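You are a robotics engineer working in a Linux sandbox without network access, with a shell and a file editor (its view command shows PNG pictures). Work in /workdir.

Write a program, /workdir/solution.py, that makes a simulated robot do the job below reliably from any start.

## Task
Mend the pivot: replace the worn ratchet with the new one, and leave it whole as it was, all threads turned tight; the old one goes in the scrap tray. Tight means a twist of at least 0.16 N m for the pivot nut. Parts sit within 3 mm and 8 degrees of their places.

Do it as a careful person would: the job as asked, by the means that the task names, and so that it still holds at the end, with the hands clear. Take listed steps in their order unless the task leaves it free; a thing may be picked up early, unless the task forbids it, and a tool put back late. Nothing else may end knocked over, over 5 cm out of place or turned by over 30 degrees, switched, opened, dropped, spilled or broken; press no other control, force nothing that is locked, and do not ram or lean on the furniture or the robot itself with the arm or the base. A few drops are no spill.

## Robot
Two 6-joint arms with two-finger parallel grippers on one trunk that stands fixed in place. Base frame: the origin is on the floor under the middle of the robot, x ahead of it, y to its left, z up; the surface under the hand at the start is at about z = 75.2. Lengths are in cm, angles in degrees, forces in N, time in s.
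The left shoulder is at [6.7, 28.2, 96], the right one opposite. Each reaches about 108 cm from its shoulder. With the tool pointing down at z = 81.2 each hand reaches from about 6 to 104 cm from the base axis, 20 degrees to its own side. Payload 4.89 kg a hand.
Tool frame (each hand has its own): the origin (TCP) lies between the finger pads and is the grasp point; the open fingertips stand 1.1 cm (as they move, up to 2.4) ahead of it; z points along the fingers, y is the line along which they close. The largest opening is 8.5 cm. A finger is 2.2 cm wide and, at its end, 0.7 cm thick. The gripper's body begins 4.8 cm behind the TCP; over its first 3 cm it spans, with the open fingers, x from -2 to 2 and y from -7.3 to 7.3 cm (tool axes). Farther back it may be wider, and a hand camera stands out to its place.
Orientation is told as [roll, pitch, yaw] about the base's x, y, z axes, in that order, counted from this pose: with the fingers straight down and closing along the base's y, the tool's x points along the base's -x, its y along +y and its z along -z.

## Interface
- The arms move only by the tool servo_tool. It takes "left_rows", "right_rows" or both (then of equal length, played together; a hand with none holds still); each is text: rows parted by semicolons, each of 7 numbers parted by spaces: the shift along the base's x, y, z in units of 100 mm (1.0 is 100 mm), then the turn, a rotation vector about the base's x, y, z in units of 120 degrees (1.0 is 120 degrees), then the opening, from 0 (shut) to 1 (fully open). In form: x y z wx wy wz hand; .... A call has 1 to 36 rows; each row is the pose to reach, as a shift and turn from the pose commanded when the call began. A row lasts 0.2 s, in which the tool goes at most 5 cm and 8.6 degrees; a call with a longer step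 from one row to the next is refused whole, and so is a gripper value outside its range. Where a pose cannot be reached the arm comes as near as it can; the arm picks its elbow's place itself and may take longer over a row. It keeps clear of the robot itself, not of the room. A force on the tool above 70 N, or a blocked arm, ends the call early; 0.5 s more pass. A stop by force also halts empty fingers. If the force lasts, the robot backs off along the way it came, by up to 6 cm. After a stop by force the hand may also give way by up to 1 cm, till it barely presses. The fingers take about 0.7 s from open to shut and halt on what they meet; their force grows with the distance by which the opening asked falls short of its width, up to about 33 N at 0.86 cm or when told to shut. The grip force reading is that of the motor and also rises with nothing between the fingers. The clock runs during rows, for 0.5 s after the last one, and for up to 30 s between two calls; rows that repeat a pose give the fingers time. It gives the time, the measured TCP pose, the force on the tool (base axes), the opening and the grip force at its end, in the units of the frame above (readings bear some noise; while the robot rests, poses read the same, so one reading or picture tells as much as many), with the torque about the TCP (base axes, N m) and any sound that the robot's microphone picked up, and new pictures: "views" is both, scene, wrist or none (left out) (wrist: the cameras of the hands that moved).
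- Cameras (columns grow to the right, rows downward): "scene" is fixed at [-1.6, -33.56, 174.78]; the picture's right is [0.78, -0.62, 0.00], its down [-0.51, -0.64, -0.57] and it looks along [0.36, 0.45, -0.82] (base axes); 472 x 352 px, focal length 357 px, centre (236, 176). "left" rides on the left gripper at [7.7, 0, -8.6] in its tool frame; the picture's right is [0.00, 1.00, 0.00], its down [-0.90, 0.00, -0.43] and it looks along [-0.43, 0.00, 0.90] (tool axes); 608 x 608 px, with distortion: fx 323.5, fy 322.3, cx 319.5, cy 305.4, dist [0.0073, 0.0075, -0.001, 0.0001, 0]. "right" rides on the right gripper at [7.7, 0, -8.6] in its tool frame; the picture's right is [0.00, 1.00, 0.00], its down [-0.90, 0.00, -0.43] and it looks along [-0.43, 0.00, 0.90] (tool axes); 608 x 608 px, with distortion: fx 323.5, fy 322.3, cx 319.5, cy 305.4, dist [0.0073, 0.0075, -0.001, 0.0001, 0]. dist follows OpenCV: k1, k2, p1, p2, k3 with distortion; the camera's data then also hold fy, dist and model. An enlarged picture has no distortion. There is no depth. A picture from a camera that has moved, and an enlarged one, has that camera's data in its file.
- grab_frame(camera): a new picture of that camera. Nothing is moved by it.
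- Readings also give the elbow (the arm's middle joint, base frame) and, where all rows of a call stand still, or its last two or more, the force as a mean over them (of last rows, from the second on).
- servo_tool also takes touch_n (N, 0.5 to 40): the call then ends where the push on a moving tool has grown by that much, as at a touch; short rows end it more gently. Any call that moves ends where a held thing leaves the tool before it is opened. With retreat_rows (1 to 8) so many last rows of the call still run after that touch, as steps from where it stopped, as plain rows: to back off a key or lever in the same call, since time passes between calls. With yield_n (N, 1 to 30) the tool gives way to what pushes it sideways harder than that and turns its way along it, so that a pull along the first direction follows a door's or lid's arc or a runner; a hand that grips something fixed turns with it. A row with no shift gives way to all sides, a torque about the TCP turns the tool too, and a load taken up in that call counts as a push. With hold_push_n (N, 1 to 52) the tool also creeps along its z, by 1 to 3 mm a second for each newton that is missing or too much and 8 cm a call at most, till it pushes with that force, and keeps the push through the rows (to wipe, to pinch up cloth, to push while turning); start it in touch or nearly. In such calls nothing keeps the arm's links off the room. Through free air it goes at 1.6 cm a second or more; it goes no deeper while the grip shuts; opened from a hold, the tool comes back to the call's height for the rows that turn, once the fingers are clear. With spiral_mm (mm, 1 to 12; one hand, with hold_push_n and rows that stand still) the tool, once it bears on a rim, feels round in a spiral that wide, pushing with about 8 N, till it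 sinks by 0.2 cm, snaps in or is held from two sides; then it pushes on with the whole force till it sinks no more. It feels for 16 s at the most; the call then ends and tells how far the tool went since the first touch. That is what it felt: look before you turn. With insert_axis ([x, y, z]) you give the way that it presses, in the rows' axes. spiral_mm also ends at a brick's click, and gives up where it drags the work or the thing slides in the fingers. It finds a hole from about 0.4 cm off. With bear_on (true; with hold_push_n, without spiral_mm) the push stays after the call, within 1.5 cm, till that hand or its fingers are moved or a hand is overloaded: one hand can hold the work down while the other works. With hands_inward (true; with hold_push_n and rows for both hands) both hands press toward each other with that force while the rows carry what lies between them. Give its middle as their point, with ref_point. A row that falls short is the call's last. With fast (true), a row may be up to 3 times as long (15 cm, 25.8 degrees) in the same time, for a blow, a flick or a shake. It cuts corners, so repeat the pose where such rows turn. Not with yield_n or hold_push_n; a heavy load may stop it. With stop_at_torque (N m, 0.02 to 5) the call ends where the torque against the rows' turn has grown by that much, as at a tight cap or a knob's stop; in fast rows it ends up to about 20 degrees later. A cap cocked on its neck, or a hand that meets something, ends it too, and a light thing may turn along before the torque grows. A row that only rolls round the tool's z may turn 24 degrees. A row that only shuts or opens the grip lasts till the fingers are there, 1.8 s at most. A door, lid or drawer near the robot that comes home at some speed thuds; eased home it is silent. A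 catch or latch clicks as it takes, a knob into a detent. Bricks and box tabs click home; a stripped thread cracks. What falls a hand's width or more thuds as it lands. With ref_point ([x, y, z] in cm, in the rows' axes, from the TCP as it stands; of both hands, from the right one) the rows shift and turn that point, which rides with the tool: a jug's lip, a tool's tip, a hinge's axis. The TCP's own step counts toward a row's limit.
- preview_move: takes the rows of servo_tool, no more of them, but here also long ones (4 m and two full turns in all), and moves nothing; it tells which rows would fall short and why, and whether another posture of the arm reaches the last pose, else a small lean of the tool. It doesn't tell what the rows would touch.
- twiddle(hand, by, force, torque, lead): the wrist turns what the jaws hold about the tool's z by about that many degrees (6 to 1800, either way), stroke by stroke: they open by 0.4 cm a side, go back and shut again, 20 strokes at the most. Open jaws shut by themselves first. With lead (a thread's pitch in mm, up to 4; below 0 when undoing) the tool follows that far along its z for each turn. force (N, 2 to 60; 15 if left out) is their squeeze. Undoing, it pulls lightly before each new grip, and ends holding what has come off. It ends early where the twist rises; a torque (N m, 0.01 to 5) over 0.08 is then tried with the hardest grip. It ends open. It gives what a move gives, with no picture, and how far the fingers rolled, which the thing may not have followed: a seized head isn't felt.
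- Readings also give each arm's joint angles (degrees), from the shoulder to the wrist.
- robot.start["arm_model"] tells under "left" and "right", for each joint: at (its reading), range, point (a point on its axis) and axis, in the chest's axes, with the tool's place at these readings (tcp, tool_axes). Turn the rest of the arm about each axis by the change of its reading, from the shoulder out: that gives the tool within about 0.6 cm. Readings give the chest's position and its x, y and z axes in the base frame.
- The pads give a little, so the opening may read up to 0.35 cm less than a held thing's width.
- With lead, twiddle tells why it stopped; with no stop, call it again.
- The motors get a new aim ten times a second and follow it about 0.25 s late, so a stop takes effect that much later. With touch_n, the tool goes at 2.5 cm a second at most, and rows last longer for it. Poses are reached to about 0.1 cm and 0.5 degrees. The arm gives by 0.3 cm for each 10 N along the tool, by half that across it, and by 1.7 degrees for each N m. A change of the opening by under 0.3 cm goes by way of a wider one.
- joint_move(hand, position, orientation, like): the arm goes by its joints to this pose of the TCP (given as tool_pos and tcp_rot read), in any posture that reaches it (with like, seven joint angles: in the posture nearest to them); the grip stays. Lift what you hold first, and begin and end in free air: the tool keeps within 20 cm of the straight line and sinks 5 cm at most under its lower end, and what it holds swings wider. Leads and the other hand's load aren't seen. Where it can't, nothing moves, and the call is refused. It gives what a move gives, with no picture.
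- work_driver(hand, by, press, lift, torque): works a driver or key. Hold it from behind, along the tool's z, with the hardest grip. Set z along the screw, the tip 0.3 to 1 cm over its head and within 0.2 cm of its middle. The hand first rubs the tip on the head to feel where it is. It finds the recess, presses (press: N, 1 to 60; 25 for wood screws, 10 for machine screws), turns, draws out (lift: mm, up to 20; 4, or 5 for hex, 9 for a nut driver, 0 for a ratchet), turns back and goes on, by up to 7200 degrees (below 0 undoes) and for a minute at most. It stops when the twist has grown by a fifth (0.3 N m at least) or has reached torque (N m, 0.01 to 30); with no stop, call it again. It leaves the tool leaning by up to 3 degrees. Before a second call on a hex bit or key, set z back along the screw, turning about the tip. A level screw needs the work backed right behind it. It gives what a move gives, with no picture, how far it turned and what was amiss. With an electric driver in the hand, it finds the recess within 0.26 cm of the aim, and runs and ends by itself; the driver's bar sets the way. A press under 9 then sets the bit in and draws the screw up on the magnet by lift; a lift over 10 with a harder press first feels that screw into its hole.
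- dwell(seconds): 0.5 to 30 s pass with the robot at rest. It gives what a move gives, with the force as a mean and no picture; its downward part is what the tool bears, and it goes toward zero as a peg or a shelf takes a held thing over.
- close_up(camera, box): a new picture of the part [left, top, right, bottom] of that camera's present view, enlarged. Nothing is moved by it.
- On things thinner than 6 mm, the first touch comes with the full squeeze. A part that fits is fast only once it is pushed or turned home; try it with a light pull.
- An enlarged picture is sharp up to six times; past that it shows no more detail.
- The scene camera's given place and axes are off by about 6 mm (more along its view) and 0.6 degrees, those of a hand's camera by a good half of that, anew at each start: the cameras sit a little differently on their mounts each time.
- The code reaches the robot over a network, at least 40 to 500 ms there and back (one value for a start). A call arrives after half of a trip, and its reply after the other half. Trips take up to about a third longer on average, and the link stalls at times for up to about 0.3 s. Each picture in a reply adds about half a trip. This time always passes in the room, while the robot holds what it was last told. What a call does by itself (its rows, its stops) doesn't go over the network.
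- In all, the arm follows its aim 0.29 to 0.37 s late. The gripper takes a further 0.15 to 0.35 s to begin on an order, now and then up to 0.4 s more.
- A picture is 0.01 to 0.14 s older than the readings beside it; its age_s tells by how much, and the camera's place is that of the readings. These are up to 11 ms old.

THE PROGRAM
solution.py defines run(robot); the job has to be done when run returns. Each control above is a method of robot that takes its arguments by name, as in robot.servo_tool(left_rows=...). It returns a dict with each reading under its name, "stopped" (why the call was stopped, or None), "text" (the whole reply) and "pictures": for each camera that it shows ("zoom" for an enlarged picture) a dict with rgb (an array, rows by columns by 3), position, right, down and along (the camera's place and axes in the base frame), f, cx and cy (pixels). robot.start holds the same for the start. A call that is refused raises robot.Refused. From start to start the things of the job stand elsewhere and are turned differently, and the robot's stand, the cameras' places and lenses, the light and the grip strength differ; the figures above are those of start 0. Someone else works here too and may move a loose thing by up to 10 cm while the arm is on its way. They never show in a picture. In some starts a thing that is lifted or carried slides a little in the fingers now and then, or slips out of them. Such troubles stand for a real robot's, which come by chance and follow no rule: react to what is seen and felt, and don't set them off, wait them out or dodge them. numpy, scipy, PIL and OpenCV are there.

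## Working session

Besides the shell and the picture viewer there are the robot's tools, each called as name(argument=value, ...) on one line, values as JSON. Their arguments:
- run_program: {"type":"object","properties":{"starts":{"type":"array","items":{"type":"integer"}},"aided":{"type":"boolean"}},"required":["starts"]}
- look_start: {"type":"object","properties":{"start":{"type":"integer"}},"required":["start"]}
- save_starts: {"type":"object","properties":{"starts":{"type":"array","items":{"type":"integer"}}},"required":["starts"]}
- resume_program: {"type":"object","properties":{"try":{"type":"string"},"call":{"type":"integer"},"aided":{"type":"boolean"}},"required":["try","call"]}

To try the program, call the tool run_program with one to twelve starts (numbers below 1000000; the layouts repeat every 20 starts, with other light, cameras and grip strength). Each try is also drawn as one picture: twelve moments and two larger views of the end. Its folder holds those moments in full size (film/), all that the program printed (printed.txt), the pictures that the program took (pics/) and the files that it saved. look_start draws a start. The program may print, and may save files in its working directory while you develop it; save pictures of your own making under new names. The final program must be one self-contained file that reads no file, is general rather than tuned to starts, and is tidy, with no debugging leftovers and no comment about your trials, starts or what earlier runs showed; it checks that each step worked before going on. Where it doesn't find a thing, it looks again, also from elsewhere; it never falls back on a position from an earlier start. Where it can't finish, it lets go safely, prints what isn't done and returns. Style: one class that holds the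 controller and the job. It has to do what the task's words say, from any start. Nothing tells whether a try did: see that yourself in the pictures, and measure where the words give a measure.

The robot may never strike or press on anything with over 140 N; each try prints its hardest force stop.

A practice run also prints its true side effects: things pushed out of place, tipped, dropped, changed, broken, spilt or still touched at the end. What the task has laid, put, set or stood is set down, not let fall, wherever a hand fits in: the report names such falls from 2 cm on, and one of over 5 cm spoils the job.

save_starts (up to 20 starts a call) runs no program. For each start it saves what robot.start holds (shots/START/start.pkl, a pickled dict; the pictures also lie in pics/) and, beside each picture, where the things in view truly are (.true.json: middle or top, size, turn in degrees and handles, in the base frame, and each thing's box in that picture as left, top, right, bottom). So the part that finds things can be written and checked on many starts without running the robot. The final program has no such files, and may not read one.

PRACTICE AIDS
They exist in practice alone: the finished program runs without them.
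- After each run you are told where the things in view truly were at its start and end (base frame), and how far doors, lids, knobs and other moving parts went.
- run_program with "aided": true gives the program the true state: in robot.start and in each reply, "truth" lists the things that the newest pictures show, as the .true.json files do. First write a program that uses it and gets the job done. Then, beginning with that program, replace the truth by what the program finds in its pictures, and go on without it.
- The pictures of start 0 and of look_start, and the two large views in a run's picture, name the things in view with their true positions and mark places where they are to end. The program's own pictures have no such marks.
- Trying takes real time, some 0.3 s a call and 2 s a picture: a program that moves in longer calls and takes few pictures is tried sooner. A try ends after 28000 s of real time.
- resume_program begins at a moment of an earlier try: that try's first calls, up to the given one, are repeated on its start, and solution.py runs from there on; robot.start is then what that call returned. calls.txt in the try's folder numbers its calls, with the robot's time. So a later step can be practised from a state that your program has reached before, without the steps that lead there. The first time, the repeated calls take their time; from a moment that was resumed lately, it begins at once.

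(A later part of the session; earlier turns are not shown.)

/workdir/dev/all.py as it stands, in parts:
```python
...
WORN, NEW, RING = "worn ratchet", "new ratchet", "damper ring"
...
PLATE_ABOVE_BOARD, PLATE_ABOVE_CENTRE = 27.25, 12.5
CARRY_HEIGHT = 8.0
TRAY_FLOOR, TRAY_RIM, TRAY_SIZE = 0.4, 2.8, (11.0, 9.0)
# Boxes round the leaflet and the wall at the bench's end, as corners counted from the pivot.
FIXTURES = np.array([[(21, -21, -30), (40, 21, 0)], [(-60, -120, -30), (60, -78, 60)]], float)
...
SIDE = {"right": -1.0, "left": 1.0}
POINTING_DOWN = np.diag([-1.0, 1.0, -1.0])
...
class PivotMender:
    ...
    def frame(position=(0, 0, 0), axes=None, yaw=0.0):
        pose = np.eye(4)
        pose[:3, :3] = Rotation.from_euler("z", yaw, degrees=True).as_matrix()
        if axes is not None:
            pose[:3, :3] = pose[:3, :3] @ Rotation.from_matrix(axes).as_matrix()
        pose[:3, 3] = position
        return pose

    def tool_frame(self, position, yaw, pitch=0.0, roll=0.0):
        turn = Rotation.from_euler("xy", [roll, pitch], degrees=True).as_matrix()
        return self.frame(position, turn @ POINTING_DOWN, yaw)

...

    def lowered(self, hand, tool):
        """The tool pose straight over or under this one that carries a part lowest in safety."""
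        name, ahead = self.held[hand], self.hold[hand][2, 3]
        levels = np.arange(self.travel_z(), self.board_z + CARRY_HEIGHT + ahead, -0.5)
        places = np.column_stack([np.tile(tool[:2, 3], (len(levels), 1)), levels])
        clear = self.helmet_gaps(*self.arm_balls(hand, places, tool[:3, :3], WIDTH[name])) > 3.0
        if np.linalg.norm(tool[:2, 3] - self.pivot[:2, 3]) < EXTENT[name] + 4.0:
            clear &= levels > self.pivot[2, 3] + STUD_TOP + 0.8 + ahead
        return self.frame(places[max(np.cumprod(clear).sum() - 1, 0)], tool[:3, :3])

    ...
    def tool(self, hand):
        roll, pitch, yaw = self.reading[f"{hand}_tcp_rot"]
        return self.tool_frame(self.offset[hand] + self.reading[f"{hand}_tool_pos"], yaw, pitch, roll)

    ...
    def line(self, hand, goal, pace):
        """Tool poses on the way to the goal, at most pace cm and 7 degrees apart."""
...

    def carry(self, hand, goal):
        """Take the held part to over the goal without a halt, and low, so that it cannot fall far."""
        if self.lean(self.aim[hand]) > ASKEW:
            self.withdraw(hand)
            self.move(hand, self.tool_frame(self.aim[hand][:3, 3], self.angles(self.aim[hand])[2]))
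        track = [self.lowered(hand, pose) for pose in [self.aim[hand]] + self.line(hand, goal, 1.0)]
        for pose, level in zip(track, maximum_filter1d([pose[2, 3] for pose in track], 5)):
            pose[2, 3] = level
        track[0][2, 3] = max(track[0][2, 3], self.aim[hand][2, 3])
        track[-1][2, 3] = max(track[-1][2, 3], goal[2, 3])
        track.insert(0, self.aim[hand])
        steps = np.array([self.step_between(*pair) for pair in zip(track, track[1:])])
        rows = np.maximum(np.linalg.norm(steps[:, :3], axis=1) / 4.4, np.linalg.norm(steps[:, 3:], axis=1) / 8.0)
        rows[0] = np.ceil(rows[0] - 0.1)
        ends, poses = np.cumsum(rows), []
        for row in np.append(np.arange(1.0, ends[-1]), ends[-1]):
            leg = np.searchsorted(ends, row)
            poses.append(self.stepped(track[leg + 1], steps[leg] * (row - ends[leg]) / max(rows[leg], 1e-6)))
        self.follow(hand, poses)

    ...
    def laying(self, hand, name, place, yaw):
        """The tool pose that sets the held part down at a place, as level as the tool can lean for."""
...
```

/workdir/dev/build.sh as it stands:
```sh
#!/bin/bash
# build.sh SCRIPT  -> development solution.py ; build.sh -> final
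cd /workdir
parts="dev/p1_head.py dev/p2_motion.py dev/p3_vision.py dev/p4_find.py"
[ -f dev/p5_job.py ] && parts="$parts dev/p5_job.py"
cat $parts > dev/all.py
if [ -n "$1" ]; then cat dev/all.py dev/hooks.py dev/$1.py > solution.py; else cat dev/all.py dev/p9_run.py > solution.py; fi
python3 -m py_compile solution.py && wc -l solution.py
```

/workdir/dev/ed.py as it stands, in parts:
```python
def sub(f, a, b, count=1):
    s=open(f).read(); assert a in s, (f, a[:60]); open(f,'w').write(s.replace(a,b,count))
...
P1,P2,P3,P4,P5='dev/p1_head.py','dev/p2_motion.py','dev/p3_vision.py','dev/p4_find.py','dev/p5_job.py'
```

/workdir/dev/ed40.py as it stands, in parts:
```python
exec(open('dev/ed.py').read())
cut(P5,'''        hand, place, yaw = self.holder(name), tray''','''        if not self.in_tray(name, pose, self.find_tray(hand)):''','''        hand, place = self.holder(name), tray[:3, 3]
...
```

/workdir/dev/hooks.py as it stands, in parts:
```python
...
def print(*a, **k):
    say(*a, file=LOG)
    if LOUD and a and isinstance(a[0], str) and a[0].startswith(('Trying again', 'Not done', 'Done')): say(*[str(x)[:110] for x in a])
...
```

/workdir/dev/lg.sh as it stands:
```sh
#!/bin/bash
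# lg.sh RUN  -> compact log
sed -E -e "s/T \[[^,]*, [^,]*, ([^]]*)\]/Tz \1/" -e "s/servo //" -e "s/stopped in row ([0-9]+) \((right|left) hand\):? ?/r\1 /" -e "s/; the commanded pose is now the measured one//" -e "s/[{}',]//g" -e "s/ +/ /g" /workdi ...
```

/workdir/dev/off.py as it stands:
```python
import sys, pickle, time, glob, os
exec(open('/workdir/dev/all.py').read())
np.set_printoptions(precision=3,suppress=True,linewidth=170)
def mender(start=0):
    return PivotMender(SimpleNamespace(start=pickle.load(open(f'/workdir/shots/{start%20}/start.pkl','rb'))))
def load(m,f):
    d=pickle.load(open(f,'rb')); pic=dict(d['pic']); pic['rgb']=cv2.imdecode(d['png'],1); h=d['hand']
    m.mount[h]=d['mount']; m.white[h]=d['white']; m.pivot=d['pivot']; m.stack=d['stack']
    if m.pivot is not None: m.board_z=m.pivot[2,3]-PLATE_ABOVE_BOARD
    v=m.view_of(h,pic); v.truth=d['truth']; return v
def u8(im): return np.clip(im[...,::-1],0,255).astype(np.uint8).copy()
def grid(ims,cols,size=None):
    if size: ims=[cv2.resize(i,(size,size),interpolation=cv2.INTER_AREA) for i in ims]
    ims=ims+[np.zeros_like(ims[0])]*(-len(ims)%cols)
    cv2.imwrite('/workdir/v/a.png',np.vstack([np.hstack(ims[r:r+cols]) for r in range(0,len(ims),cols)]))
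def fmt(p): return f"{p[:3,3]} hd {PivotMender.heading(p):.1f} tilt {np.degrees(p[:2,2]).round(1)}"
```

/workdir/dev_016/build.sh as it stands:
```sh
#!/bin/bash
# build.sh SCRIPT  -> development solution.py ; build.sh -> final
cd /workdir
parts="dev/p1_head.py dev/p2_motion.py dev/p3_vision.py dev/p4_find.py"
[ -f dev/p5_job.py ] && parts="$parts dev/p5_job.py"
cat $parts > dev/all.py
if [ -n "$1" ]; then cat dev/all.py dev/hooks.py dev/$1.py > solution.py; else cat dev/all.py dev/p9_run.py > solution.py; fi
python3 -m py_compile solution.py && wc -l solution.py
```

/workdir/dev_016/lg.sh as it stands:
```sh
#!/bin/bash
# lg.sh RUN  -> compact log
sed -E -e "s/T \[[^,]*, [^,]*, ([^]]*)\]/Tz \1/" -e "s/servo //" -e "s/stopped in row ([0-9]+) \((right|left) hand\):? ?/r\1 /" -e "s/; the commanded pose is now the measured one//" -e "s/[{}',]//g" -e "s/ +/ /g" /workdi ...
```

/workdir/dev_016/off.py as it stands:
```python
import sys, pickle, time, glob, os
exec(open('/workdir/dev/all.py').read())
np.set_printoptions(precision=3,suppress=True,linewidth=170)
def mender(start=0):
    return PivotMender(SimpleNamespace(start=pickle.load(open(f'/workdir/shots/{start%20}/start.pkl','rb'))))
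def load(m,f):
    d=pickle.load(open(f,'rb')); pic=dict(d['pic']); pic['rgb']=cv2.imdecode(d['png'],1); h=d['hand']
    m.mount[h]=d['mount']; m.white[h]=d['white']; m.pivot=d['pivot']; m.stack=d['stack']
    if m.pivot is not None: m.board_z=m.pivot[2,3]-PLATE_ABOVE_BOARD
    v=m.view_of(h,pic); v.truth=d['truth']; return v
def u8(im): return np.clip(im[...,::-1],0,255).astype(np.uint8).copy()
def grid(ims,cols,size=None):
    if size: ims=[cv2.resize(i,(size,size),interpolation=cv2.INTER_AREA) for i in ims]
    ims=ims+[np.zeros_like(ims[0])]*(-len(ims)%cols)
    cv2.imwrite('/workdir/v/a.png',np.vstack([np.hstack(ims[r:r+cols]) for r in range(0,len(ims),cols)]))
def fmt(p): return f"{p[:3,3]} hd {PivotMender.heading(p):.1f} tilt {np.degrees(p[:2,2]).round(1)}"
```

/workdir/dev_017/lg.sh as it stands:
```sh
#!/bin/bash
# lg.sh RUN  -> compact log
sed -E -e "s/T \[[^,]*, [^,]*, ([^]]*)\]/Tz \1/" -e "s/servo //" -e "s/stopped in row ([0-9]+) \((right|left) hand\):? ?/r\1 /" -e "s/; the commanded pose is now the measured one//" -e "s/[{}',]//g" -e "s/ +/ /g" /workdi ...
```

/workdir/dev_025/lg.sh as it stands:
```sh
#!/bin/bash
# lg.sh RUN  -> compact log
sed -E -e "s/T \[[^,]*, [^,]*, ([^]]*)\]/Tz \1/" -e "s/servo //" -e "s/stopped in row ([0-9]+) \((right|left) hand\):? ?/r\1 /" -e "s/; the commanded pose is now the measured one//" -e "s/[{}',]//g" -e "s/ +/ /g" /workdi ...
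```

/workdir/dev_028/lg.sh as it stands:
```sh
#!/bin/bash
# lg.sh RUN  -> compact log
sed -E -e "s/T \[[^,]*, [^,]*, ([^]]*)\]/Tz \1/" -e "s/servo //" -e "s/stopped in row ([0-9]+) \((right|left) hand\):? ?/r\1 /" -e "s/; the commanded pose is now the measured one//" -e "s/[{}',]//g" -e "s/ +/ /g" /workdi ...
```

```bash
cd /workdir; dev/lg.sh 034_start43 190 | cut -c1-180 | head -60
```

```text
case 033_start43 177 11
#1 t=394 l [27.24 14.93 112.26] [0.2 -0.4 -0.5] F [-0.2 1.2 -0.1] Tz 0.0 o 4.04 g 0.1 heard: thud
===== step 6: put the worn ratchet in the scrap tray
#2 t=397 l [27.82 18.65 112.27] [0.0 0.1 -89.9] F [1.0 -0.7 0.6] Tz -0.02 o 8.52 g 0.0 
 changes v50 v3 [[-6.0 -13.0] [-15.0 13.0] [17.0 -7.0] [10.0 -1.0] [-1.0 3.0] [-34.0 41.0] [-42.0 41.0] [-20.0 -13.0]]
 guesses v4 ref 50 worn ratchet at [-10.6 7.7 -3.3] 0 cpu 0.3 (truth array([-15.3 12.6 -26.6]) 0)
 guesses v5 ref 50 worn ratchet at [-15.3 12.8 -26.7] 5 cpu 0.5 (truth array([-15.3 12.6 -26.6]) 0)
#6 t=400 l [39.06 18.73 112.24] [-0.1 0.1 -89.8] F [-0.3 -0.3 0.2] Tz 0.01 o 8.52 g 0.1 
#8 t=402 l [27.84 18.7 112.38] [0.2 0.1 -89.8] F [0.6 -0.2 -0.4] Tz -0.01 o 8.52 g 0.2 
 see v[5 7] worn ratchet: match 0.65 support 0.72 [27.534 12.084 75.477] hd 0.1 tilt [-1.5 -1.5] (truth [27.6 12.1 76.5] -180.0 0)
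 see v[5 7] worn ratchet: match 0.63 support 0.70 [27.535 12.083 75.475] hd -154.2 tilt [-1.6 -1.5] (truth [27.6 12.1 76.5] -180.0 0)
 see v[5 7] worn ratchet: match 0.62 support 0.72 [27.53 12.082 75.468] hd 103.0 tilt [-1.3 -1.6] (truth [27.6 12.1 76.5] -180.0 0)
 see v[5 7] worn ratchet: match 0.53 support 0.54 [27.403 11.693 75.688] hd 84.5 tilt [ 9.7 32.8] (truth [27.6 12.1 76.5] -180.0 0)
 see v[5 7] worn ratchet: match 0.50 support 0.72 [27.538 12.076 75.469] hd 148.9 tilt [-1.9 -1.2] (truth [27.6 12.1 76.5] -180.0 0)
 RECOGNISED worn ratchet [27.5 12.1 75.8] lean 2 (truth [27.6 12.1 76.5] 0)
 plan worn ratchet [-15.354 12.54 -27.6 ] left -89 0 0.0
#9 t=406 l [28.85 16.65 112.18] [0.1 0.1 -0.1] F [0.4 -0.5 -0.2] Tz -0.02 o 8.52 g 0.0 
#11 t=409 l [27.49 12.08 112.23] [0.1 0.1 -89.6] F [0.5 0.7 -0.3] Tz 0.06 o 5.94 g 0.0 
#12 t=419 l [27.48 12.19 89.15] [0.0 0.1 -89.5] F [-0.1 0.5 -0.4] Tz -0.02 o 5.94 g 0.1 touch_n: 8.0 
 see v[13] worn ratchet: match 0.79 support 0.77 [27.521 12.041 75.503] hd 148.9 tilt [-0.7 -0.4] (truth [27.6 12.1 76.5] -180.0 0)
#14 t=423 l [27.52 12.1 82.12] [0.1 0.1 -89.5] F [-0.3 0.3 1.5] Tz -0.05 o 4.93 g 0.2 touch_n: 8.0 
 see v[13 15] worn ratchet: match 0.80 support 0.65 [27.527 12.17 75.848] hd 148.9 tilt [-1. -2.1] (truth [27.6 12.1 76.5] -180.0 0)
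#16 t=425 l [27.51 12.26 80.12] [0.0 0.1 -89.5] F [0.8 -0.3 -0.1] Tz -0.04 o 4.93 g 0.0 touch_n: 8.0 
#17 t=428 l [27.62 12.24 78.52] [0.1 0.1 -89.5] F [0.0 0.4 0.8] Tz 0.03 o 4.93 g 0.1 touch_n: 4.0 
#18 t=430 l [27.61 12.24 78.53] [-0.1 0.0 -89.5] F [0.1 -0.3 -0.1] Tz 0.0 o 3.98 g 30.6 
#19 t=432 l [27.55 12.27 80.33] [-0.1 0.0 -89.5] F [0.3 -0.2 -0.5] Tz -0.01 o 3.98 g 30.7 touch_n: 8.0 
#20 t=435 l [26.94 14.97 86.72] [0.0 0.0 -30.1] F [0.2 -0.5 -0.1] Tz 0.01 o 3.98 g 30.6 
#21 t=438 l [26.93 15.01 82.92] [0.0 0.0 -30.1] F [0.0 0.3 0.1] Tz 0.04 o 3.98 g 30.8 touch_n: 8.0 
#22 t=439 l [26.97 14.97 80.21] [0.0 0.0 -30.1] F [-0.2 0.4 -0.3] Tz 0.03 o 3.98 g 30.4 touch_n: 3.0 
#23 t=443 l [26.92 15.02 78.54] [0.0 0.0 -30.1] F [0.8 -0.5 0.8] Tz -0.02 o 3.98 g 30.6 touch_n: 3.0 STOP r13 touch 
#24 t=444 l [26.92 15.02 78.54] [0.0 0.0 -30.1] F [-0.2 -0.2 -0.9] Tz -0.01 o 5.09 g 0.1 
#25 t=446 l [26.77 14.95 82.43] [0.0 0.0 -30.1] F [0.0 0.2 -0.3] Tz 0.0 o 5.09 g 0.1 
 see v[26] worn ratchet: match 0.86 support 0.80 [27.148 14.931 75.581] hd -151.7 tilt [0.1 0.2] (truth [27.1 15.0 76.5] -120.0 0)
#27 t=449 l [26.83 15.12 112.44] [0.0 -0.1 -30.1] F [0.6 0.3 -1.2] Tz 0.0 o 5.09 g 0.1 
#28 t=450 l [29.02 16.59 112.26] [-0.2 0.1 0.2] F [0.1 -0.2 -0.4] Tz -0.01 o 5.09 g 0.1 
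== state029 real 92s stack [] held right: None left: None pivot [ 42.892 -0.463 103.068] hd 90.6 tilt [1.1 1.1]
#30 t=453 l [36.17 31.97 120.25] [-0.3 0.1 0.2] F [0.0 0.4 -0.1] Tz 0.0 o 5.09 g 0.1 
 TRUTH [(new ratchet [26.0 -19.0 76.9] -90.0 0) (worn ratchet [27.1 15.0 76.5] -120.0 0)]
```

```bash
cd /workdir; python3 dev/drops.py 029 | grep -E "ratchet from" | cut -c1-150; cat > dev/ed41.py <<'E'
exec(open('dev/ed.py').read())
sub(P1,'CARRY_HEIGHT = 8.0\n','CARRY_HEIGHT = 8.0\nBESIDE_HELMET = (3.0, 24.0)\n')
sub(P2,'''    def carry(self, hand, goal):
''','''    def course(self, hand, goal):
        """The lowest safe poses that take the held part to over the goal. Between the pivot and the
        bench's front edge they bend round the helmet's side, and glide down to the goal."""
        ends = np.array([self.aim[hand][:2, 3], goal[:2, 3]]) - self.pivot[:2, 3]
        bent = ends[:, 0].min() < -10.0 and np.abs(ends[:, 1]).min() < 3.0 and 10.0 < abs(ends[:, 1].sum()) < 24.0
        track = [self.aim[hand].copy()] + self.line(hand, goal, 0.5 if bent else 1.0)
        if bent:
            corners = np.insert(ends, 1, BESIDE_HELMET * np.sign([1, ends[:, 1].sum()]), axis=0) + self.pivot[:2, 3]
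            for pose, leg in zip(track, np.linspace(0, 2, len(track))):
                pose[:2, 3] = [np.interp(leg, range(3), column) for column in corners.T]
        levels = maximum_filter1d([self.lowest_level(hand, pose) for pose in track], 5)
        glide = np.clip(levels[-1] - goal[2, 3], 0.0, 4.0) * (bent and levels[-1] < goal[2, 3] + 4.5)
        for pose, level in zip(track, levels):
            pose[2, 3] = level - glide * max(0.0, 1.0 - np.linalg.norm(pose[:2, 3] - goal[:2, 3]) / 10.0)
        return track

    def carry(self, hand, goal):
''')
sub(P2,'''        track = [self.lowered(hand, pose) for pose in [self.aim[hand]] + self.line(hand, goal, 1.0)]
        for pose, level in zip(track, maximum_filter1d([pose[2, 3] for pose in track], 5)):
            pose[2, 3] = level
''','''        track = self.course(hand, goal)
''')
sub(P1,'''    def lowered(self, hand, tool):
        """The tool pose straight over or under this one that carries a part lowest in safety."""''','''    def lowest_level(self, hand, tool):
        """How low a part can be carried in safety, straight over or under that tool pose."""''')
sub(P1,"return self.frame(places[max(np.cumprod(clear).sum() - 1, 0)], tool[:3, :3])","return levels[max(np.cumprod(clear).sum() - 1, 0)]")
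E
python3 dev/ed41.py; grep -n "lowered" dev/p*.py dev/hooks.py dev/s8.py; dev/build.sh s2
cat > dev/t29.py <<'E'
exec(open('/workdir/dev/off.py').read())
def run(s,via):
    global BESIDE_HELMET; BESIDE_HELMET=via
    m=mender(s); fs=sorted(glob.glob(f'runs/033_start{s}/state*.pkl')); vars(m).update(pickle.load(open(fs[7],'rb'))); P=m.pivot[:3,3]
    for hand,name in (('left',WORN),('right',NEW)):
        m.held={hand:name,('left' if hand=='right' else 'right'):None}; m.hold[hand]=m.frame((0,0,2.3),POINTING_DOWN)
        over=m.tool_frame(P+[0,0,7.0],90)
        if name==WORN: a,b=over,m.laying(hand,name,np.array([P[0]-15.8,P[1]+15.4,m.board_z+4.4]),-30)
        else: a,b=m.tool_frame([P[0]-17,P[1]-18.4,m.board_z+5],90),over
        m.aim[hand]=a; m.reading[f'{hand}_joint angles']=[0,0,0,0,0,0,SIDE[hand]*90]
        m.follow=lambda h,poses:print(s,via,name[:4],len(poses),' '.join(f"({p[0,3]-P[0]:.0f},{p[1,3]-P[1]:.0f},{p[2,3]-2.3-m.board_z:.0f})" for p in poses))
        t=time.process_time(); m.carry(hand,b)
    print(time.process_time()-t)
for via in ((3,24),(3,22),(1,26)): run(32,via)
run(40,(3,24)); run(42,(3,24))
E
python3 dev/t29.py
```

```text
  #199 worn ratchet from [-8.  8.  4.] -> ([8.4, 24.0, 0.5], 'tilt', 179)  | hand does not reach its goal.+++ | hand met something on its way down
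  #193 new ratchet from [-6. -7.  5.] -> ([-0.1, -0.3, 28.4], 'tilt', 179)  | a finger met something beside new 
  #198 new ratchet from [-5. -5.  7.] -> ([0.1, -0.2, 28.3], 'tilt', 4)  | damper ring does not touch stud.
  #222 new ratchet from [-11. -12.   1.] -> ([-12.9, -12.3, 1.1], 'tilt', 0)  | hand cannot go that way.
  #277 new ratchet from [  2. -16.   0.] -> ([1.6, -17.8, 1.5], 'tilt', 12) 
  #257 new ratchet from [-11. -12.   1.] -> ([-13.6, -11.5, 1.1], 'tilt', 0)  | hand cannot go that way. | (hand): held thing left tool; comm | a fing
1750 solution.py
32 (3, 24) worn 21 (0,3,32) (1,6,32) (1,10,31) (2,13,29) (2,16,26) (2,18,23) (3,20,19) (3,22,15) (3,23,10) (2,24,9) (1,23,13) (-2,22,14) (-4,21,13) (-5,21,9) (-7,19,8) (-10,18,8) (-11,18,11) (-11,18,15) (-13,17,16) (-16,15,15) (-16,15,15)
32 (3, 24) new  16 (-17,-18,5) (-17,-18,8) (-13,-20,8) (-9,-21,8) (-4,-22,8) (-0,-23,8) (3,-23,8) (3,-21,12) (3,-20,17) (2,-19,21) (2,-17,25) (2,-14,28) (1,-11,30) (1,-7,32) (0,-3,32) (0,0,32)
1.256156291
32 (3, 22) worn 19 (0,3,32) (1,6,32) (1,9,31) (2,12,29) (2,15,27) (2,17,24) (3,19,20) (3,21,16) (1,21,17) (-1,20,18) (-4,20,18) (-5,19,14) (-6,19,10) (-7,18,8) (-9,18,11) (-9,18,15) (-11,17,17) (-14,16,17) (-16,15,16)
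32 (3, 22) new  16 (-17,-18,5) (-17,-18,8) (-13,-19,9) (-9,-20,10) (-5,-21,10) (-1,-21,9) (3,-22,9) (3,-21,13) (3,-20,17) (3,-19,21) (2,-17,25) (2,-14,28) (1,-10,30) (1,-6,32) (0,-2,32) (0,0,32)
1.1287016899999998
32 (1, 26) worn 19 (0,3,32) (0,7,32) (0,10,30) (1,14,28) (1,17,25) (1,19,21) (1,21,18) (1,23,14) (1,24,9) (0,26,8) (-2,24,8) (-4,23,8) (-6,21,8) (-8,20,8) (-11,19,8) (-12,18,10) (-12,18,14) (-15,16,15) (-16,15,15)
32 (1, 26) new  16 (-17,-18,5) (-17,-18,8) (-13,-20,8) (-9,-22,8) (-5,-24,8) (-1,-25,8) (1,-24,8) (1,-22,12) (1,-21,16) (1,-20,20) (1,-18,24) (1,-15,27) (0,-12,30) (0,-8,31) (0,-4,32) (0,0,32)
1.1387228890000003
40 (3, 24) worn 20 (0,3,32) (1,6,32) (1,10,31) (2,13,29) (2,16,26) (2,18,23) (3,20,19) (3,22,15) (3,23,10) (2,24,9) (1,23,13) (-2,22,14) (-4,21,13) (-5,20,9) (-7,19,8) (-10,18,8) (-12,17,9) (-12,17,14) (-14,16,16) (-16,15,15)
40 (3, 24) new  16 (-17,-18,5) (-17,-18,8) (-13,-20,8) (-9,-21,8) (-4,-22,8) (-0,-23,8) (3,-23,8) (3,-21,12) (3,-20,17) (2,-19,21) (2,-17,25) (2,-14,28) (1,-11,30) (1,-7,32) (0,-3,32) (0,0,32)
1.1221881640000007
42 (3, 24) worn 21 (0,3,32) (1,6,32) (1,10,31) (2,13,29) (2,16,26) (2,18,23) (3,20,19) (3,22,15) (3,23,10) (2,24,9) (1,23,13) (-2,22,14) (-4,21,13) (-5,21,9) (-7,19,8) (-10,18,8) (-11,18,10) (-11,17,14) (-13,17,16) (-16,15,15) (-16,15,15)
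42 (3, 24) new  16 (-17,-18,5) (-17,-18,8) (-13,-20,8) (-9,-21,8) (-4,-22,8) (-0,-23,8) (3,-23,8) (3,-21,12) (3,-20,17) (2,-19,21) (2,-17,25) (2,-14,28) (1,-11,30) (1,-7,32) (0,-3,32) (0,0,32)
1.2677455339999995
```

```bash
cd /workdir; ls dev | head -100; wc -l dev/p*.py; cat dev/build.sh
```

```text
all.py
base.py
build.sh
drops.py
e1.py
e2.py
e3.py
e4.py
e5.py
e6.py
ed.py
ed28.py
ed29.py
ed30.py
ed31.py
ed32.py
ed33.py
ed34.py
ed35.py
ed36.py
ed37.py
ed38.py
ed39.py
ed40.py
ed41.py
final_026.py
helm.py
helm2.py
hooks.py
lg.sh
mont.py
off.py
p1_head.py
p2_motion.py
p3_vision.py
p4_find.py
p5_job.py
p9_run.py
s1.py
s2.py
s3.py
s4.py
s5.py
s6.py
s7.py
s8.py
s9.py
t1.py
t10.py
t11.py
t12.py
t13.py
t14.py
t15.py
t16.py
t17.py
t18.py
t19.py
t2.py
t20.py
t21.py
t22.py
t23.py
t24.py
t25.py
t26.py
t27.py
t28.py
t29.py
t3.py
t4.py
t5.py
t6.py
t7.py
t8.py
t9.py
  240 dev/p1_head.py
  197 dev/p2_motion.py
  321 dev/p3_vision.py
  449 dev/p4_find.py
  428 dev/p5_job.py
    4 dev/p9_run.py
 1639 total
#!/bin/bash
# build.sh SCRIPT  -> development solution.py ; build.sh -> final
cd /workdir
parts="dev/p1_head.py dev/p2_motion.py dev/p3_vision.py dev/p4_find.py"
[ -f dev/p5_job.py ] && parts="$parts dev/p5_job.py"
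cat $parts > dev/all.py
if [ -n "$1" ]; then cat dev/all.py dev/hooks.py dev/$1.py > solution.py; else cat dev/all.py dev/p9_run.py > solution.py; fi
python3 -m py_compile solution.py && wc -l solution.py
```

```bash
cd /workdir; cat dev/p1_head.py dev/p2_motion.py
```

```text
"""Replace the worn ratchet in the visor pivot of a helmet.

The stack on the stud is taken off part by part and laid on the bench, the worn
ratchet goes into the scrap tray, and the stack is built up again on the new one.
Lengths are in cm, angles in degrees, and poses are 4 x 4 frames.

Pivot frame: origin where the stud meets its plate, z up the stud, x toward the
guide pin. Part frame: origin at the bottom of the bore, z up, x along the tab.
"""
from itertools import product
from types import SimpleNamespace

import cv2
import numpy as np
from scipy.ndimage import maximum_filter, maximum_filter1d
from scipy.optimize import least_squares
from scipy.spatial import cKDTree
from scipy.spatial.transform import Rotation

WORN, NEW, RING = "worn ratchet", "new ratchet", "damper ring"
CARRIER, COVER, NUT = "visor carrier", "pivot cover", "pivot nut"
POSTS = "stud and guide pin"

# The parts: width across the grip, thickness, bore radius, height of the seat on the stud.
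WIDTH = {WORN: 4.0, NEW: 4.0, RING: 2.6, CARRIER: 3.2, COVER: 5.2, NUT: 2.6}
THICK = {WORN: 0.7, NEW: 0.7, RING: 0.6, CARRIER: 0.7, COVER: 0.7, NUT: 1.1}
BORE = {WORN: 0.35, NEW: 0.35, RING: 0.35, CARRIER: 0.35, COVER: 0.35, NUT: 0.33}
SEAT = {WORN: 0.0, NEW: 0.0, RING: 0.7, CARRIER: 1.3, COVER: 2.0, NUT: 2.7}
TEETH, TOOTH_DEPTH = 18, 0.155
TAB_LENGTH, TAB_WIDTH = 4.1, 1.6
EXTENT = {name: TAB_LENGTH if name == CARRIER else width / 2 for name, width in WIDTH.items()}
STUD_RADIUS, STUD_SHOULDER, STUD_TOP, STUD_TIP_RADIUS = 0.3, 3.38, 3.62, 0.19
PIN_RADIUS, PIN_TOP, PIN_OFFSET = 0.25, 2.1, 3.3
PAWL_OFFSET, PAWL_TOP = 3.0, 0.9
THREAD_PITCH = 0.1
NUT_FACE, NUT_FLATS, NUT_CLEARANCE = 45.0, 2.4, 0.25
NUT_TORQUE = 0.26

# The bench.
TABLE_Z = 75.2
BOARD_ABOVE_TABLE = 0.6
PLATE_ABOVE_BOARD, PLATE_ABOVE_CENTRE = 27.25, 12.5
CARRY_HEIGHT = 8.0
BESIDE_HELMET = (3.0, 24.0)
TRAY_FLOOR, TRAY_RIM, TRAY_SIZE = 0.4, 2.8, (11.0, 9.0)
# Boxes round the leaflet and the wall at the bench's end, as corners counted from the pivot.
FIXTURES = np.array([[(21, -21, -30), (40, 21, 0)], [(-60, -120, -30), (60, -78, 60)]], float)

# The robot.
SIDE = {"right": -1.0, "left": 1.0}
POINTING_DOWN = np.diag([-1.0, 1.0, -1.0])
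FULL_OPENING = 8.5
TIP_REACH = ([0, 2, 3, 4, 5, 6, 7, 8.5], [2.40, 2.40, 2.34, 2.24, 2.09, 1.89, 1.61, 1.08])
CAMERA_PLACE = np.array([7.7, 0.0, -8.6])
CAMERA_AXES = np.array([[0.0, -0.9033, -0.429], [1.0, 0.0, 0.0], [0.0, -0.429, 0.9033]])
WRIST_BACK, WRIST_STEP, WRIST_ASIDE, LEAST_FOLD = 24.2, 10.0, 13.4, 15.6
YAW_LIMIT, WRIST_RANGE = 110.0, 160.0
FINGER_WIDTH, TIP_CLEARANCE = 2.2, 0.06
RUN_IN, ASKEW, STEEP = 11.0, 7.0, 35.0
MOST_SLANT = 36.0
SLANTS = MOST_SLANT * np.array([0, 0.33, -0.33, 0.6, -0.6, 0.83, -0.83, 1, -1])
SHIFTS = (0.0, 0.7, -0.7)
PART_LOAD = 1.3
ARM_STIFFNESS = 33.0
TRIES, STROKES = 16, 10
ASKED_STOPS = ("as much as was asked", "by the amount asked")
# Yaw of the tool, and where the nut lies in the tool frame.
CALIBRATION_VIEWS = [(0, (0, 0, 7)), (-90, (0, 0, 4.5)), (-60, (7, 5, 4.5)), (0, (7, -5, 4.5)),
                     (45, (-2, 0, 13)), (90, (6, 0, 4.5)), (90, (0, 0, 4.5))]
# Where a hand looks over the bench from: ahead of the pivot, and out to its own side.
PARKING_VIEW = {"right": (8, 54), "left": (8, 42)}
PIVOT_VIEW = ("right", 0, -1)
SEARCH_VIEWS = ([("left", *place) for place in ((-4, 34), (6, 22), (-15, 19), (-20, 2))] + [PIVOT_VIEW]
                + [("right", *place) for place in ((14, 56), (-8, 56), (-4, 36), (6, 22), (-20, 2), (-15, 19))])


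class PivotMender:
    """Controller, vision and job."""

    def __init__(self, robot):
        self.robot = robot
        self.reading = dict(robot.start)
        self.lens = {hand: robot.start["pictures"][hand] for hand in SIDE}
        self.white = {hand: self.white_of(self.lens[hand]["rgb"]) for hand in SIDE}
        self.mount = {hand: self.frame(CAMERA_PLACE, CAMERA_AXES) for hand in SIDE}
        self.offset = {hand: np.zeros(3) for hand in SIDE}
        self.aim = {hand: self.tool(hand) for hand in SIDE}
        self.opening = {hand: FULL_OPENING for hand in SIDE}
        self.held = {hand: None for hand in SIDE}
        self.hold = {hand: np.eye(4) for hand in SIDE}
        self.worker, self.scrapper = "right", "left"
        self.nut_height = SEAT[NUT]
        self.pivot = None
        self.board_z = TABLE_Z + BOARD_ABOVE_TABLE
        self.stack = [WORN, RING, CARRIER, COVER, NUT]
        self.lying = {}
        self.last_seen = {}
        self.failed_grips = []
        self.false_finds = []
        self.overviews = {}
        self.bench = {}
        self.sighted_by = None

    # ------------------------------------------------------------------ geometry

    @staticmethod
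    def frame(position=(0, 0, 0), axes=None, yaw=0.0):
        pose = np.eye(4)
        pose[:3, :3] = Rotation.from_euler("z", yaw, degrees=True).as_matrix()
        if axes is not None:
            pose[:3, :3] = pose[:3, :3] @ Rotation.from_matrix(axes).as_matrix()
        pose[:3, 3] = position
        return pose

    def tool_frame(self, position, yaw, pitch=0.0, roll=0.0):
        turn = Rotation.from_euler("xy", [roll, pitch], degrees=True).as_matrix()
        return self.frame(position, turn @ POINTING_DOWN, yaw)

    def nudged(self, pose, step):
        """The pose shifted by step[:3] and turned by step[3:], in its own axes."""
        return pose @ self.frame(step[:3], Rotation.from_rotvec(step[3:], degrees=True).as_matrix())

    def aimed(self, point, spot, yaw, pitch=0.0, roll=0.0):
        """The tool pose that has the point at that spot of the tool frame."""
        return self.tool_frame(point, yaw, pitch, roll) @ self.frame(-np.asarray(spot, float))

    @staticmethod
    def apply(pose, points):
        return np.asarray(points, float) @ pose[:3, :3].T + pose[:3, 3]

    @staticmethod
    def heading(pose):
        return float(np.degrees(np.arctan2(pose[1, 0], pose[0, 0])))

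    @staticmethod
    def lean(pose):
        return float(np.degrees(np.arccos(min(1.0, abs(pose[2, 2])))))

    @staticmethod
    def wrap(angle, period=360.0):
        return (angle + period / 2) % period - period / 2

    @staticmethod
    def angles(tool):
        return Rotation.from_matrix(tool[:3, :3] @ POINTING_DOWN).as_euler("xyz", degrees=True)

    @staticmethod
    def tip(opening):
        """How far the fingertips stand ahead of the TCP."""
        return float(np.interp(opening, *TIP_REACH))

    def middle(self, name, pose):
        return self.apply(pose, (0, 0, THICK[name] / 2))

    def body(self, name, pose):
        """Points round both faces of a part."""
        rim = self.rim(name)
        return self.apply(pose, np.vstack([rim, rim * [1, 1, 0]]))

    def on_stud(self, height):
        return self.pivot @ self.frame((0, 0, height))

    def stack_top(self):
        return sum(THICK[name] for name in self.stack)

    def travel_z(self):
        if self.pivot is None:
            return self.board_z + PLATE_ABOVE_BOARD + 15.0
        return self.pivot[2, 3] + SEAT[NUT] + THICK[NUT] + 5.0

    def helmet_hull(self):
        """Points on a hull round the helmet, cut back where its face is open."""
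        around, along = np.meshgrid(np.linspace(0, 2 * np.pi, 120), np.linspace(-13.3, 14.0, 60))
        girth = np.sqrt(1 - (along / np.where(along < 0, 13.31, 23.0)) ** 2)
        girth = np.vstack([girth, girth[-1] * np.linspace(0, 1, 16)[:, None]])
        along = np.vstack([along, np.repeat(along[-1:], 16, axis=0)])
        front = np.minimum(14.3 * girth * np.cos(around[0]) - 0.25, np.interp(along, (-2, 3, 14), (14.3, 8.3, 7.5)))
        points = np.stack([front, along, 12.3 * girth * np.sin(around[0]) - PLATE_ABOVE_CENTRE], axis=-1)
        return self.apply(self.frame(self.pivot[:3, 3], yaw=self.heading(self.pivot)), points.reshape(-1, 3))

    def shoulder(self, hand):
        return np.add(self.robot.start["arm_model"][hand]["point"][0], self.reading["chest position"])

    def arm_balls(self, hand, places, turn, opening):
        """Centres and radii of balls that cover the arm's end, with the TCP at each place.
        The last ball is at the end of the forearm."""
        spread = 4.0 + 0.1 * opening
        gripper = np.array(
            [(0, side * (opening / 2 + 0.4), z, 1.2) for side in (-1, 1) for z in (1, -1)]
            + [(0, side * (spread - inward), z, 2.3) for side in (-1, 1)
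               for inward, z in ((0.8, -3), (0, -5.5), (0.5, -8))]
            + [(0, 0, z, 4.1) for z in np.arange(-8, -29, -2.5)]
            + [(7.7, 0, -9.5, 2.8), (4.5, 0, -11.5, 2.2), (0, 0, 1.5, min(opening / 2, 2.6))]
            + [(*self.hold[hand][:3, 3], EXTENT[name]) for name in [self.held[hand]] if name])
        centres = [places + turn @ ball[:3] for ball in gripper]
        radii = list(gripper[:, 3])

        wrist = places - WRIST_BACK * turn[:, 2]
        reach = wrist[:, :2] - self.shoulder(hand)[:2]
        bearing = np.arctan2(reach[:, 1], reach[:, 0]) + SIDE[hand] * np.arcsin(
            np.minimum(1.0, WRIST_ASIDE / np.linalg.norm(reach, axis=1)))
        ahead = np.stack([np.cos(bearing), np.sin(bearing), 0 * bearing], axis=1)
        outward = SIDE[hand] * np.cross([0, 0, 1], ahead)
        back = -SIDE[hand] * np.cross(turn[:, 2], outward)
        back /= np.linalg.norm(back, axis=1, keepdims=True)
        knuckle = wrist + WRIST_STEP * back
        links = [wrist + back * WRIST_STEP / 2] + [knuckle + outward * d for d in np.arange(-2, 10, 2.5)]
        forearm = [knuckle + outward * WRIST_ASIDE + d * ([0, 0, 0.5] - 0.85 * ahead) for d in (9, 6, 3, 0)]
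        radii += [4.7] * len(links) + [7.2] * len(forearm)
        return np.array(centres + links + forearm), np.array(radii)[:, None]

    def helmet_gaps(self, centres, radii):
        """The gap between the helmet and the arm, for each of its places."""
        hull = self.helmet_hull()
        distance, nearest = cKDTree(hull).query(centres)
        middle = self.pivot[:3, 3] - (0, 0, PLATE_ABOVE_CENTRE)
        inside = ((centres - hull[nearest]) * (hull[nearest] - middle)).sum(axis=-1) < 0
        return (np.where(inside, -distance, distance) - radii).min(axis=0)

    def room(self, hand, tool, opening):
        """The least gap to the helmet or a fixture on the way down and then in along the tool to that pose.
        There is none where the elbow cannot fold so far."""
        run_in = tool[:3, 3] - np.outer(np.linspace(0, RUN_IN, 9), tool[:3, 2])
        above = run_in[-1] + np.outer(np.arange(1.5, 24, 1.5), (0, 0, 1))
        centres, radii = self.arm_balls(hand, np.vstack([run_in, above]), tool[:3, :3], opening)
        if np.linalg.norm(centres[-1] - self.shoulder(hand), axis=1).min() < LEAST_FOLD:
            return -np.inf
        gaps = [np.linalg.norm(centres - np.clip(centres, *box), axis=-1) - radii
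                for box in FIXTURES + self.pivot[:3, 3]]
        return float(min(np.min(gaps), self.helmet_gaps(centres, radii).min()))

    def lowest_level(self, hand, tool):
        """How low a part can be carried in safety, straight over or under that tool pose."""
        name, ahead = self.held[hand], self.hold[hand][2, 3]
        levels = np.arange(self.travel_z(), self.board_z + CARRY_HEIGHT + ahead, -0.5)
        places = np.column_stack([np.tile(tool[:2, 3], (len(levels), 1)), levels])
        clear = self.helmet_gaps(*self.arm_balls(hand, places, tool[:3, :3], WIDTH[name])) > 3.0
        if np.linalg.norm(tool[:2, 3] - self.pivot[:2, 3]) < EXTENT[name] + 4.0:
            clear &= levels > self.pivot[2, 3] + STUD_TOP + 0.8 + ahead
        return levels[max(np.cumprod(clear).sum() - 1, 0)]

    # ------------------------------------------------------------------ motion

    def call(self, control, **arguments):
        try:
            reply = getattr(self.robot, control)(**arguments)
        except self.robot.Refused as refusal:
            raise RuntimeError(f"the robot refused: {refusal}") from refusal
        self.reading.update(reply)
        return reply

    def tool(self, hand):
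        roll, pitch, yaw = self.reading[f"{hand}_tcp_rot"]
        return self.tool_frame(self.offset[hand] + self.reading[f"{hand}_tool_pos"], yaw, pitch, roll)

    def wound(self, hand):
        """How far the wrist is turned from the middle of its range, anticlockwise from above."""
        return SIDE[hand] * self.reading[f"{hand}_joint angles"][6]

    @staticmethod
    def step_between(origin, pose):
        turn = Rotation.from_matrix(pose[:3, :3] @ origin[:3, :3].T)
        return np.append(pose[:3, 3] - origin[:3, 3], turn.as_rotvec(degrees=True))

    def stepped(self, pose, step):
        turn = Rotation.from_rotvec(step[3:], degrees=True).as_matrix()
        return self.frame(pose[:3, 3] + step[:3], turn @ pose[:3, :3])

    def send(self, hand, steps, **options):
        """Run rows, each a shift and a turn. Returns whether a touch or a twist ended them.

        The arm scatters round its aim, so rows are counted from an estimate of that aim,
        which follows the readings slowly, and not from the last reading."""
        steps = np.asarray(steps, float)
        rows = np.column_stack([steps / [10, 10, 10, 120, 120, 120],
                                np.full(len(steps), self.opening[hand] / FULL_OPENING)])
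        text = ";".join(" ".join(f"{value:.5f}" for value in row) for row in rows)
        stopped = self.call("servo_tool", **{f"{hand}_rows": text}, **options)["stopped"]
        if self.held[hand]:
            self.last_seen[self.held[hand]] = self.tool(hand)[:3, 3]
        aim = self.stepped(self.aim[hand], steps[-1])
        miss = self.step_between(aim, self.tool(hand))
        if stopped or np.linalg.norm(miss[:3]) > 0.6 or np.linalg.norm(miss[3:]) > 3.0:
            aim = self.tool(hand)
        elif steps.any() and np.linalg.norm(self.reading[f"{hand}_ft_force"]) < 2.0:
            aim = self.stepped(aim, 0.25 * miss)
        self.aim[hand] = aim
        if stopped and not any(words in stopped for words in ASKED_STOPS):
            raise RuntimeError(stopped)
        return bool(stopped)

    def slide(self, hand, shift, pace, **options):
        """Shift the tool at pace cm a row. Returns whether a touch ended the move."""
        count = int(np.clip(np.ceil(np.linalg.norm(shift) / pace), 1, 36))
        return self.send(hand, np.linspace(np.zeros(6), np.append(shift, np.zeros(3)), count + 1)[1:], **options)

    def rise(self, hand, height, pace=3.0, **options):
        return self.slide(hand, (0, 0, height), pace, **options)

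    def line(self, hand, goal, pace):
        """Tool poses on the way to the goal, at most pace cm and 7 degrees apart."""
        first, last = (np.append(pose[:3, 3], self.angles(pose)) for pose in (self.aim[hand], goal))
        wound_yaw = self.wound(hand) - SIDE[hand] * self.reading[f"{hand}_joint angles"][0]
        first[5] = wound_yaw + self.wrap(first[5] - wound_yaw)
        count = max(np.linalg.norm(last[:3] - first[:3]) / pace, np.linalg.norm(last[3:] - first[3:]) / 7.0, 1)
        return [self.tool_frame(step[:3], step[5], step[4], step[3])
                for step in np.linspace(first, last, int(np.ceil(count)) + 1)[1:]]

    def follow(self, hand, poses, **options):
        """Pass through the poses, one a row. Returns whether a touch ended the move."""
        while poses:
            steps = np.array([self.step_between(self.aim[hand], pose) for pose in poses[:36]])
            count = max(1, np.cumprod(np.linalg.norm(steps[:, 3:], axis=1) < 168.0).sum())
            if self.send(hand, steps[:count], **options):
                return True
            if np.linalg.norm(self.tool(hand)[:3, 3] - poses[count - 1][:3, 3]) > 2.0:
                raise RuntimeError(f"the {hand} hand cannot go that way")
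            poses = poses[count:]
        return False

    def move(self, hand, goal, pace=3.0, **options):
        """Go straight to the goal at pace cm a row. Returns whether a touch ended the move."""
        for _ in range(2):
            if self.follow(hand, self.line(hand, goal, pace), **options):
                return True
            if np.linalg.norm(self.tool(hand)[:3, 3] - goal[:3, 3]) < 0.4:
                return False
            self.aim[hand] = self.tool(hand)
        raise RuntimeError(f"the {hand} hand does not reach its goal")

    def set_fingers(self, hand, opening):
        self.opening[hand] = min(opening, FULL_OPENING)
        self.send(hand, np.zeros((1, 6)))

    def travel(self, hand, goal):
        """Go to the goal, with the other hand out of the way."""
        for other in SIDE:
            if other != hand:
                self.rest(other)
        self.hop(hand, goal)

    def hop(self, hand, goal):
        """Go over the helmet to the goal; near the bench and in a tight place, go by touch."""
        step, level = self.step_between(self.tool(hand), goal), self.travel_z()
        if np.linalg.norm(np.cross(step[:3], goal[:3, 2])) > 2.0 or np.linalg.norm(step[3:]) > 5:
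            if self.held[hand]:
                self.carry(hand, goal)
            else:
                self.withdraw(hand)
                if goal[2, 3] < level - 1.5:
                    self.move(hand, self.frame((0, 0, level - goal[2, 3])) @ goal)
        tight = goal[2, 3] < self.board_z + RUN_IN or goal[2, 3] < level - 8.0 and (
            self.lean(goal) > ASKEW or self.room(hand, goal, self.opening[hand]) < 2.5)
        if self.move(hand, goal, **({"pace": 1.0, "touch_n": 8.0} if tight else {})):
            raise RuntimeError(f"the {hand} hand met something on its way down")

    def course(self, hand, goal):
        """The lowest safe poses that take the held part to over the goal. Between the pivot and the
        bench's front edge they bend round the helmet's side, and glide down to the goal."""
        ends = np.array([self.aim[hand][:2, 3], goal[:2, 3]]) - self.pivot[:2, 3]
        bent = ends[:, 0].min() < -10.0 and np.abs(ends[:, 1]).min() < 3.0 and 10.0 < abs(ends[:, 1].sum()) < 24.0
        track = [self.aim[hand].copy()] + self.line(hand, goal, 0.5 if bent else 1.0)
        if bent:
            corners = np.insert(ends, 1, BESIDE_HELMET * np.sign([1, ends[:, 1].sum()]), axis=0) + self.pivot[:2, 3]
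            for pose, leg in zip(track, np.linspace(0, 2, len(track))):
                pose[:2, 3] = [np.interp(leg, range(3), column) for column in corners.T]
        levels = maximum_filter1d([self.lowest_level(hand, pose) for pose in track], 5)
        glide = np.clip(levels[-1] - goal[2, 3], 0.0, 4.0) * (bent and levels[-1] < goal[2, 3] + 4.5)
        for pose, level in zip(track, levels):
            pose[2, 3] = level - glide * max(0.0, 1.0 - np.linalg.norm(pose[:2, 3] - goal[:2, 3]) / 10.0)
        return track

    def carry(self, hand, goal):
        """Take the held part to over the goal without a halt, and low, so that it cannot fall far."""
        if self.lean(self.aim[hand]) > ASKEW:
            self.withdraw(hand)
            self.move(hand, self.tool_frame(self.aim[hand][:3, 3], self.angles(self.aim[hand])[2]))
        track = self.course(hand, goal)
        track[0][2, 3] = max(track[0][2, 3], self.aim[hand][2, 3])
        track[-1][2, 3] = max(track[-1][2, 3], goal[2, 3])
        track.insert(0, self.aim[hand])
        steps = np.array([self.step_between(*pair) for pair in zip(track, track[1:])])
        rows = np.maximum(np.linalg.norm(steps[:, :3], axis=1) / 4.4, np.linalg.norm(steps[:, 3:], axis=1) / 8.0)
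        rows[0] = np.ceil(rows[0] - 0.1)
        ends, poses = np.cumsum(rows), []
        for row in np.append(np.arange(1.0, ends[-1]), ends[-1]):
            leg = np.searchsorted(ends, row)
            poses.append(self.stepped(track[leg + 1], steps[leg] * (row - ends[leg]) / max(rows[leg], 1e-6)))
        self.follow(hand, poses)

    def withdraw(self, hand):
        """Lift a hand to the travelling level; a leaning one first backs out along its axis."""
        tool = self.tool(hand)
        short = self.board_z + RUN_IN + 2.0 - tool[2, 3]
        if self.lean(tool) > ASKEW and short > 0.5:
            self.slide(hand, short * tool[:3, 2] / tool[2, 2], 1.5)
        short = self.travel_z() - self.tool(hand)[2, 3]
        if short > 1.5:
            self.rise(hand, short)

    def rest(self, hand):
        """Bring a hand to its own side, high over the bench."""
        middle = 0.0 if self.pivot is None else self.pivot[1, 3]
        aside = max(32.0, SIDE[hand] * middle + 28.0)
        here = self.tool(hand)[:3, 3]
        if SIDE[hand] * here[1] < aside - 2.0 or here[2] < self.travel_z() + 3.0:
            self.hop(hand, self.tool_frame((36.0, SIDE[hand] * aside, self.travel_z() + 8.0), 0.0))

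    def grip(self, hand, name, pose):
        """Shut the fingers on a part that has that pose, and check that they hold it."""
        self.set_fingers(hand, 0.0)
        if not self.spans(hand, name, edgewise=self.lean(pose) > STEEP):
            self.set_fingers(hand, max(WIDTH[name], self.reading[f"{hand}_opening"]) + 1.0)
            raise RuntimeError(f"the fingers did not close on the {name}")
        self.held[hand] = name
        self.last_seen[name] = pose[:3, 3]
        self.hold[hand] = np.linalg.inv(self.tool(hand)) @ pose
        self.hold[hand][1, 3] = 0.0

    def release(self, hand):
        self.set_fingers(hand, self.reading[f"{hand}_opening"] + 1.1)
        self.held[hand] = None

    def spans(self, hand, name, edgewise=False):
        """Whether the fingers stand as far apart as the part is wide or long, or else thick."""
        least = THICK[name] if edgewise else 0.9 * WIDTH[name]
        return least - 0.25 < self.reading[f"{hand}_opening"] < WIDTH[name] / 2 + EXTENT[name] + 0.35

    def holds(self, hand):
        """Whether the part that the hand took is still between its fingers."""
        return self.held[hand] is not None and self.spans(hand, self.held[hand], edgewise=True)

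    def askew(self, hand):
        """Whether the held part sits in the fingers so that it cannot go on the stud."""
        name, hold = self.held[hand], self.hold[hand]
        return (self.lean(hold) > ASKEW or not self.spans(hand, name)
                or name == CARRIER and abs(hold[1, 0]) > 0.5 or name == NUT and abs(hold[0, 3]) > 0.45)
```

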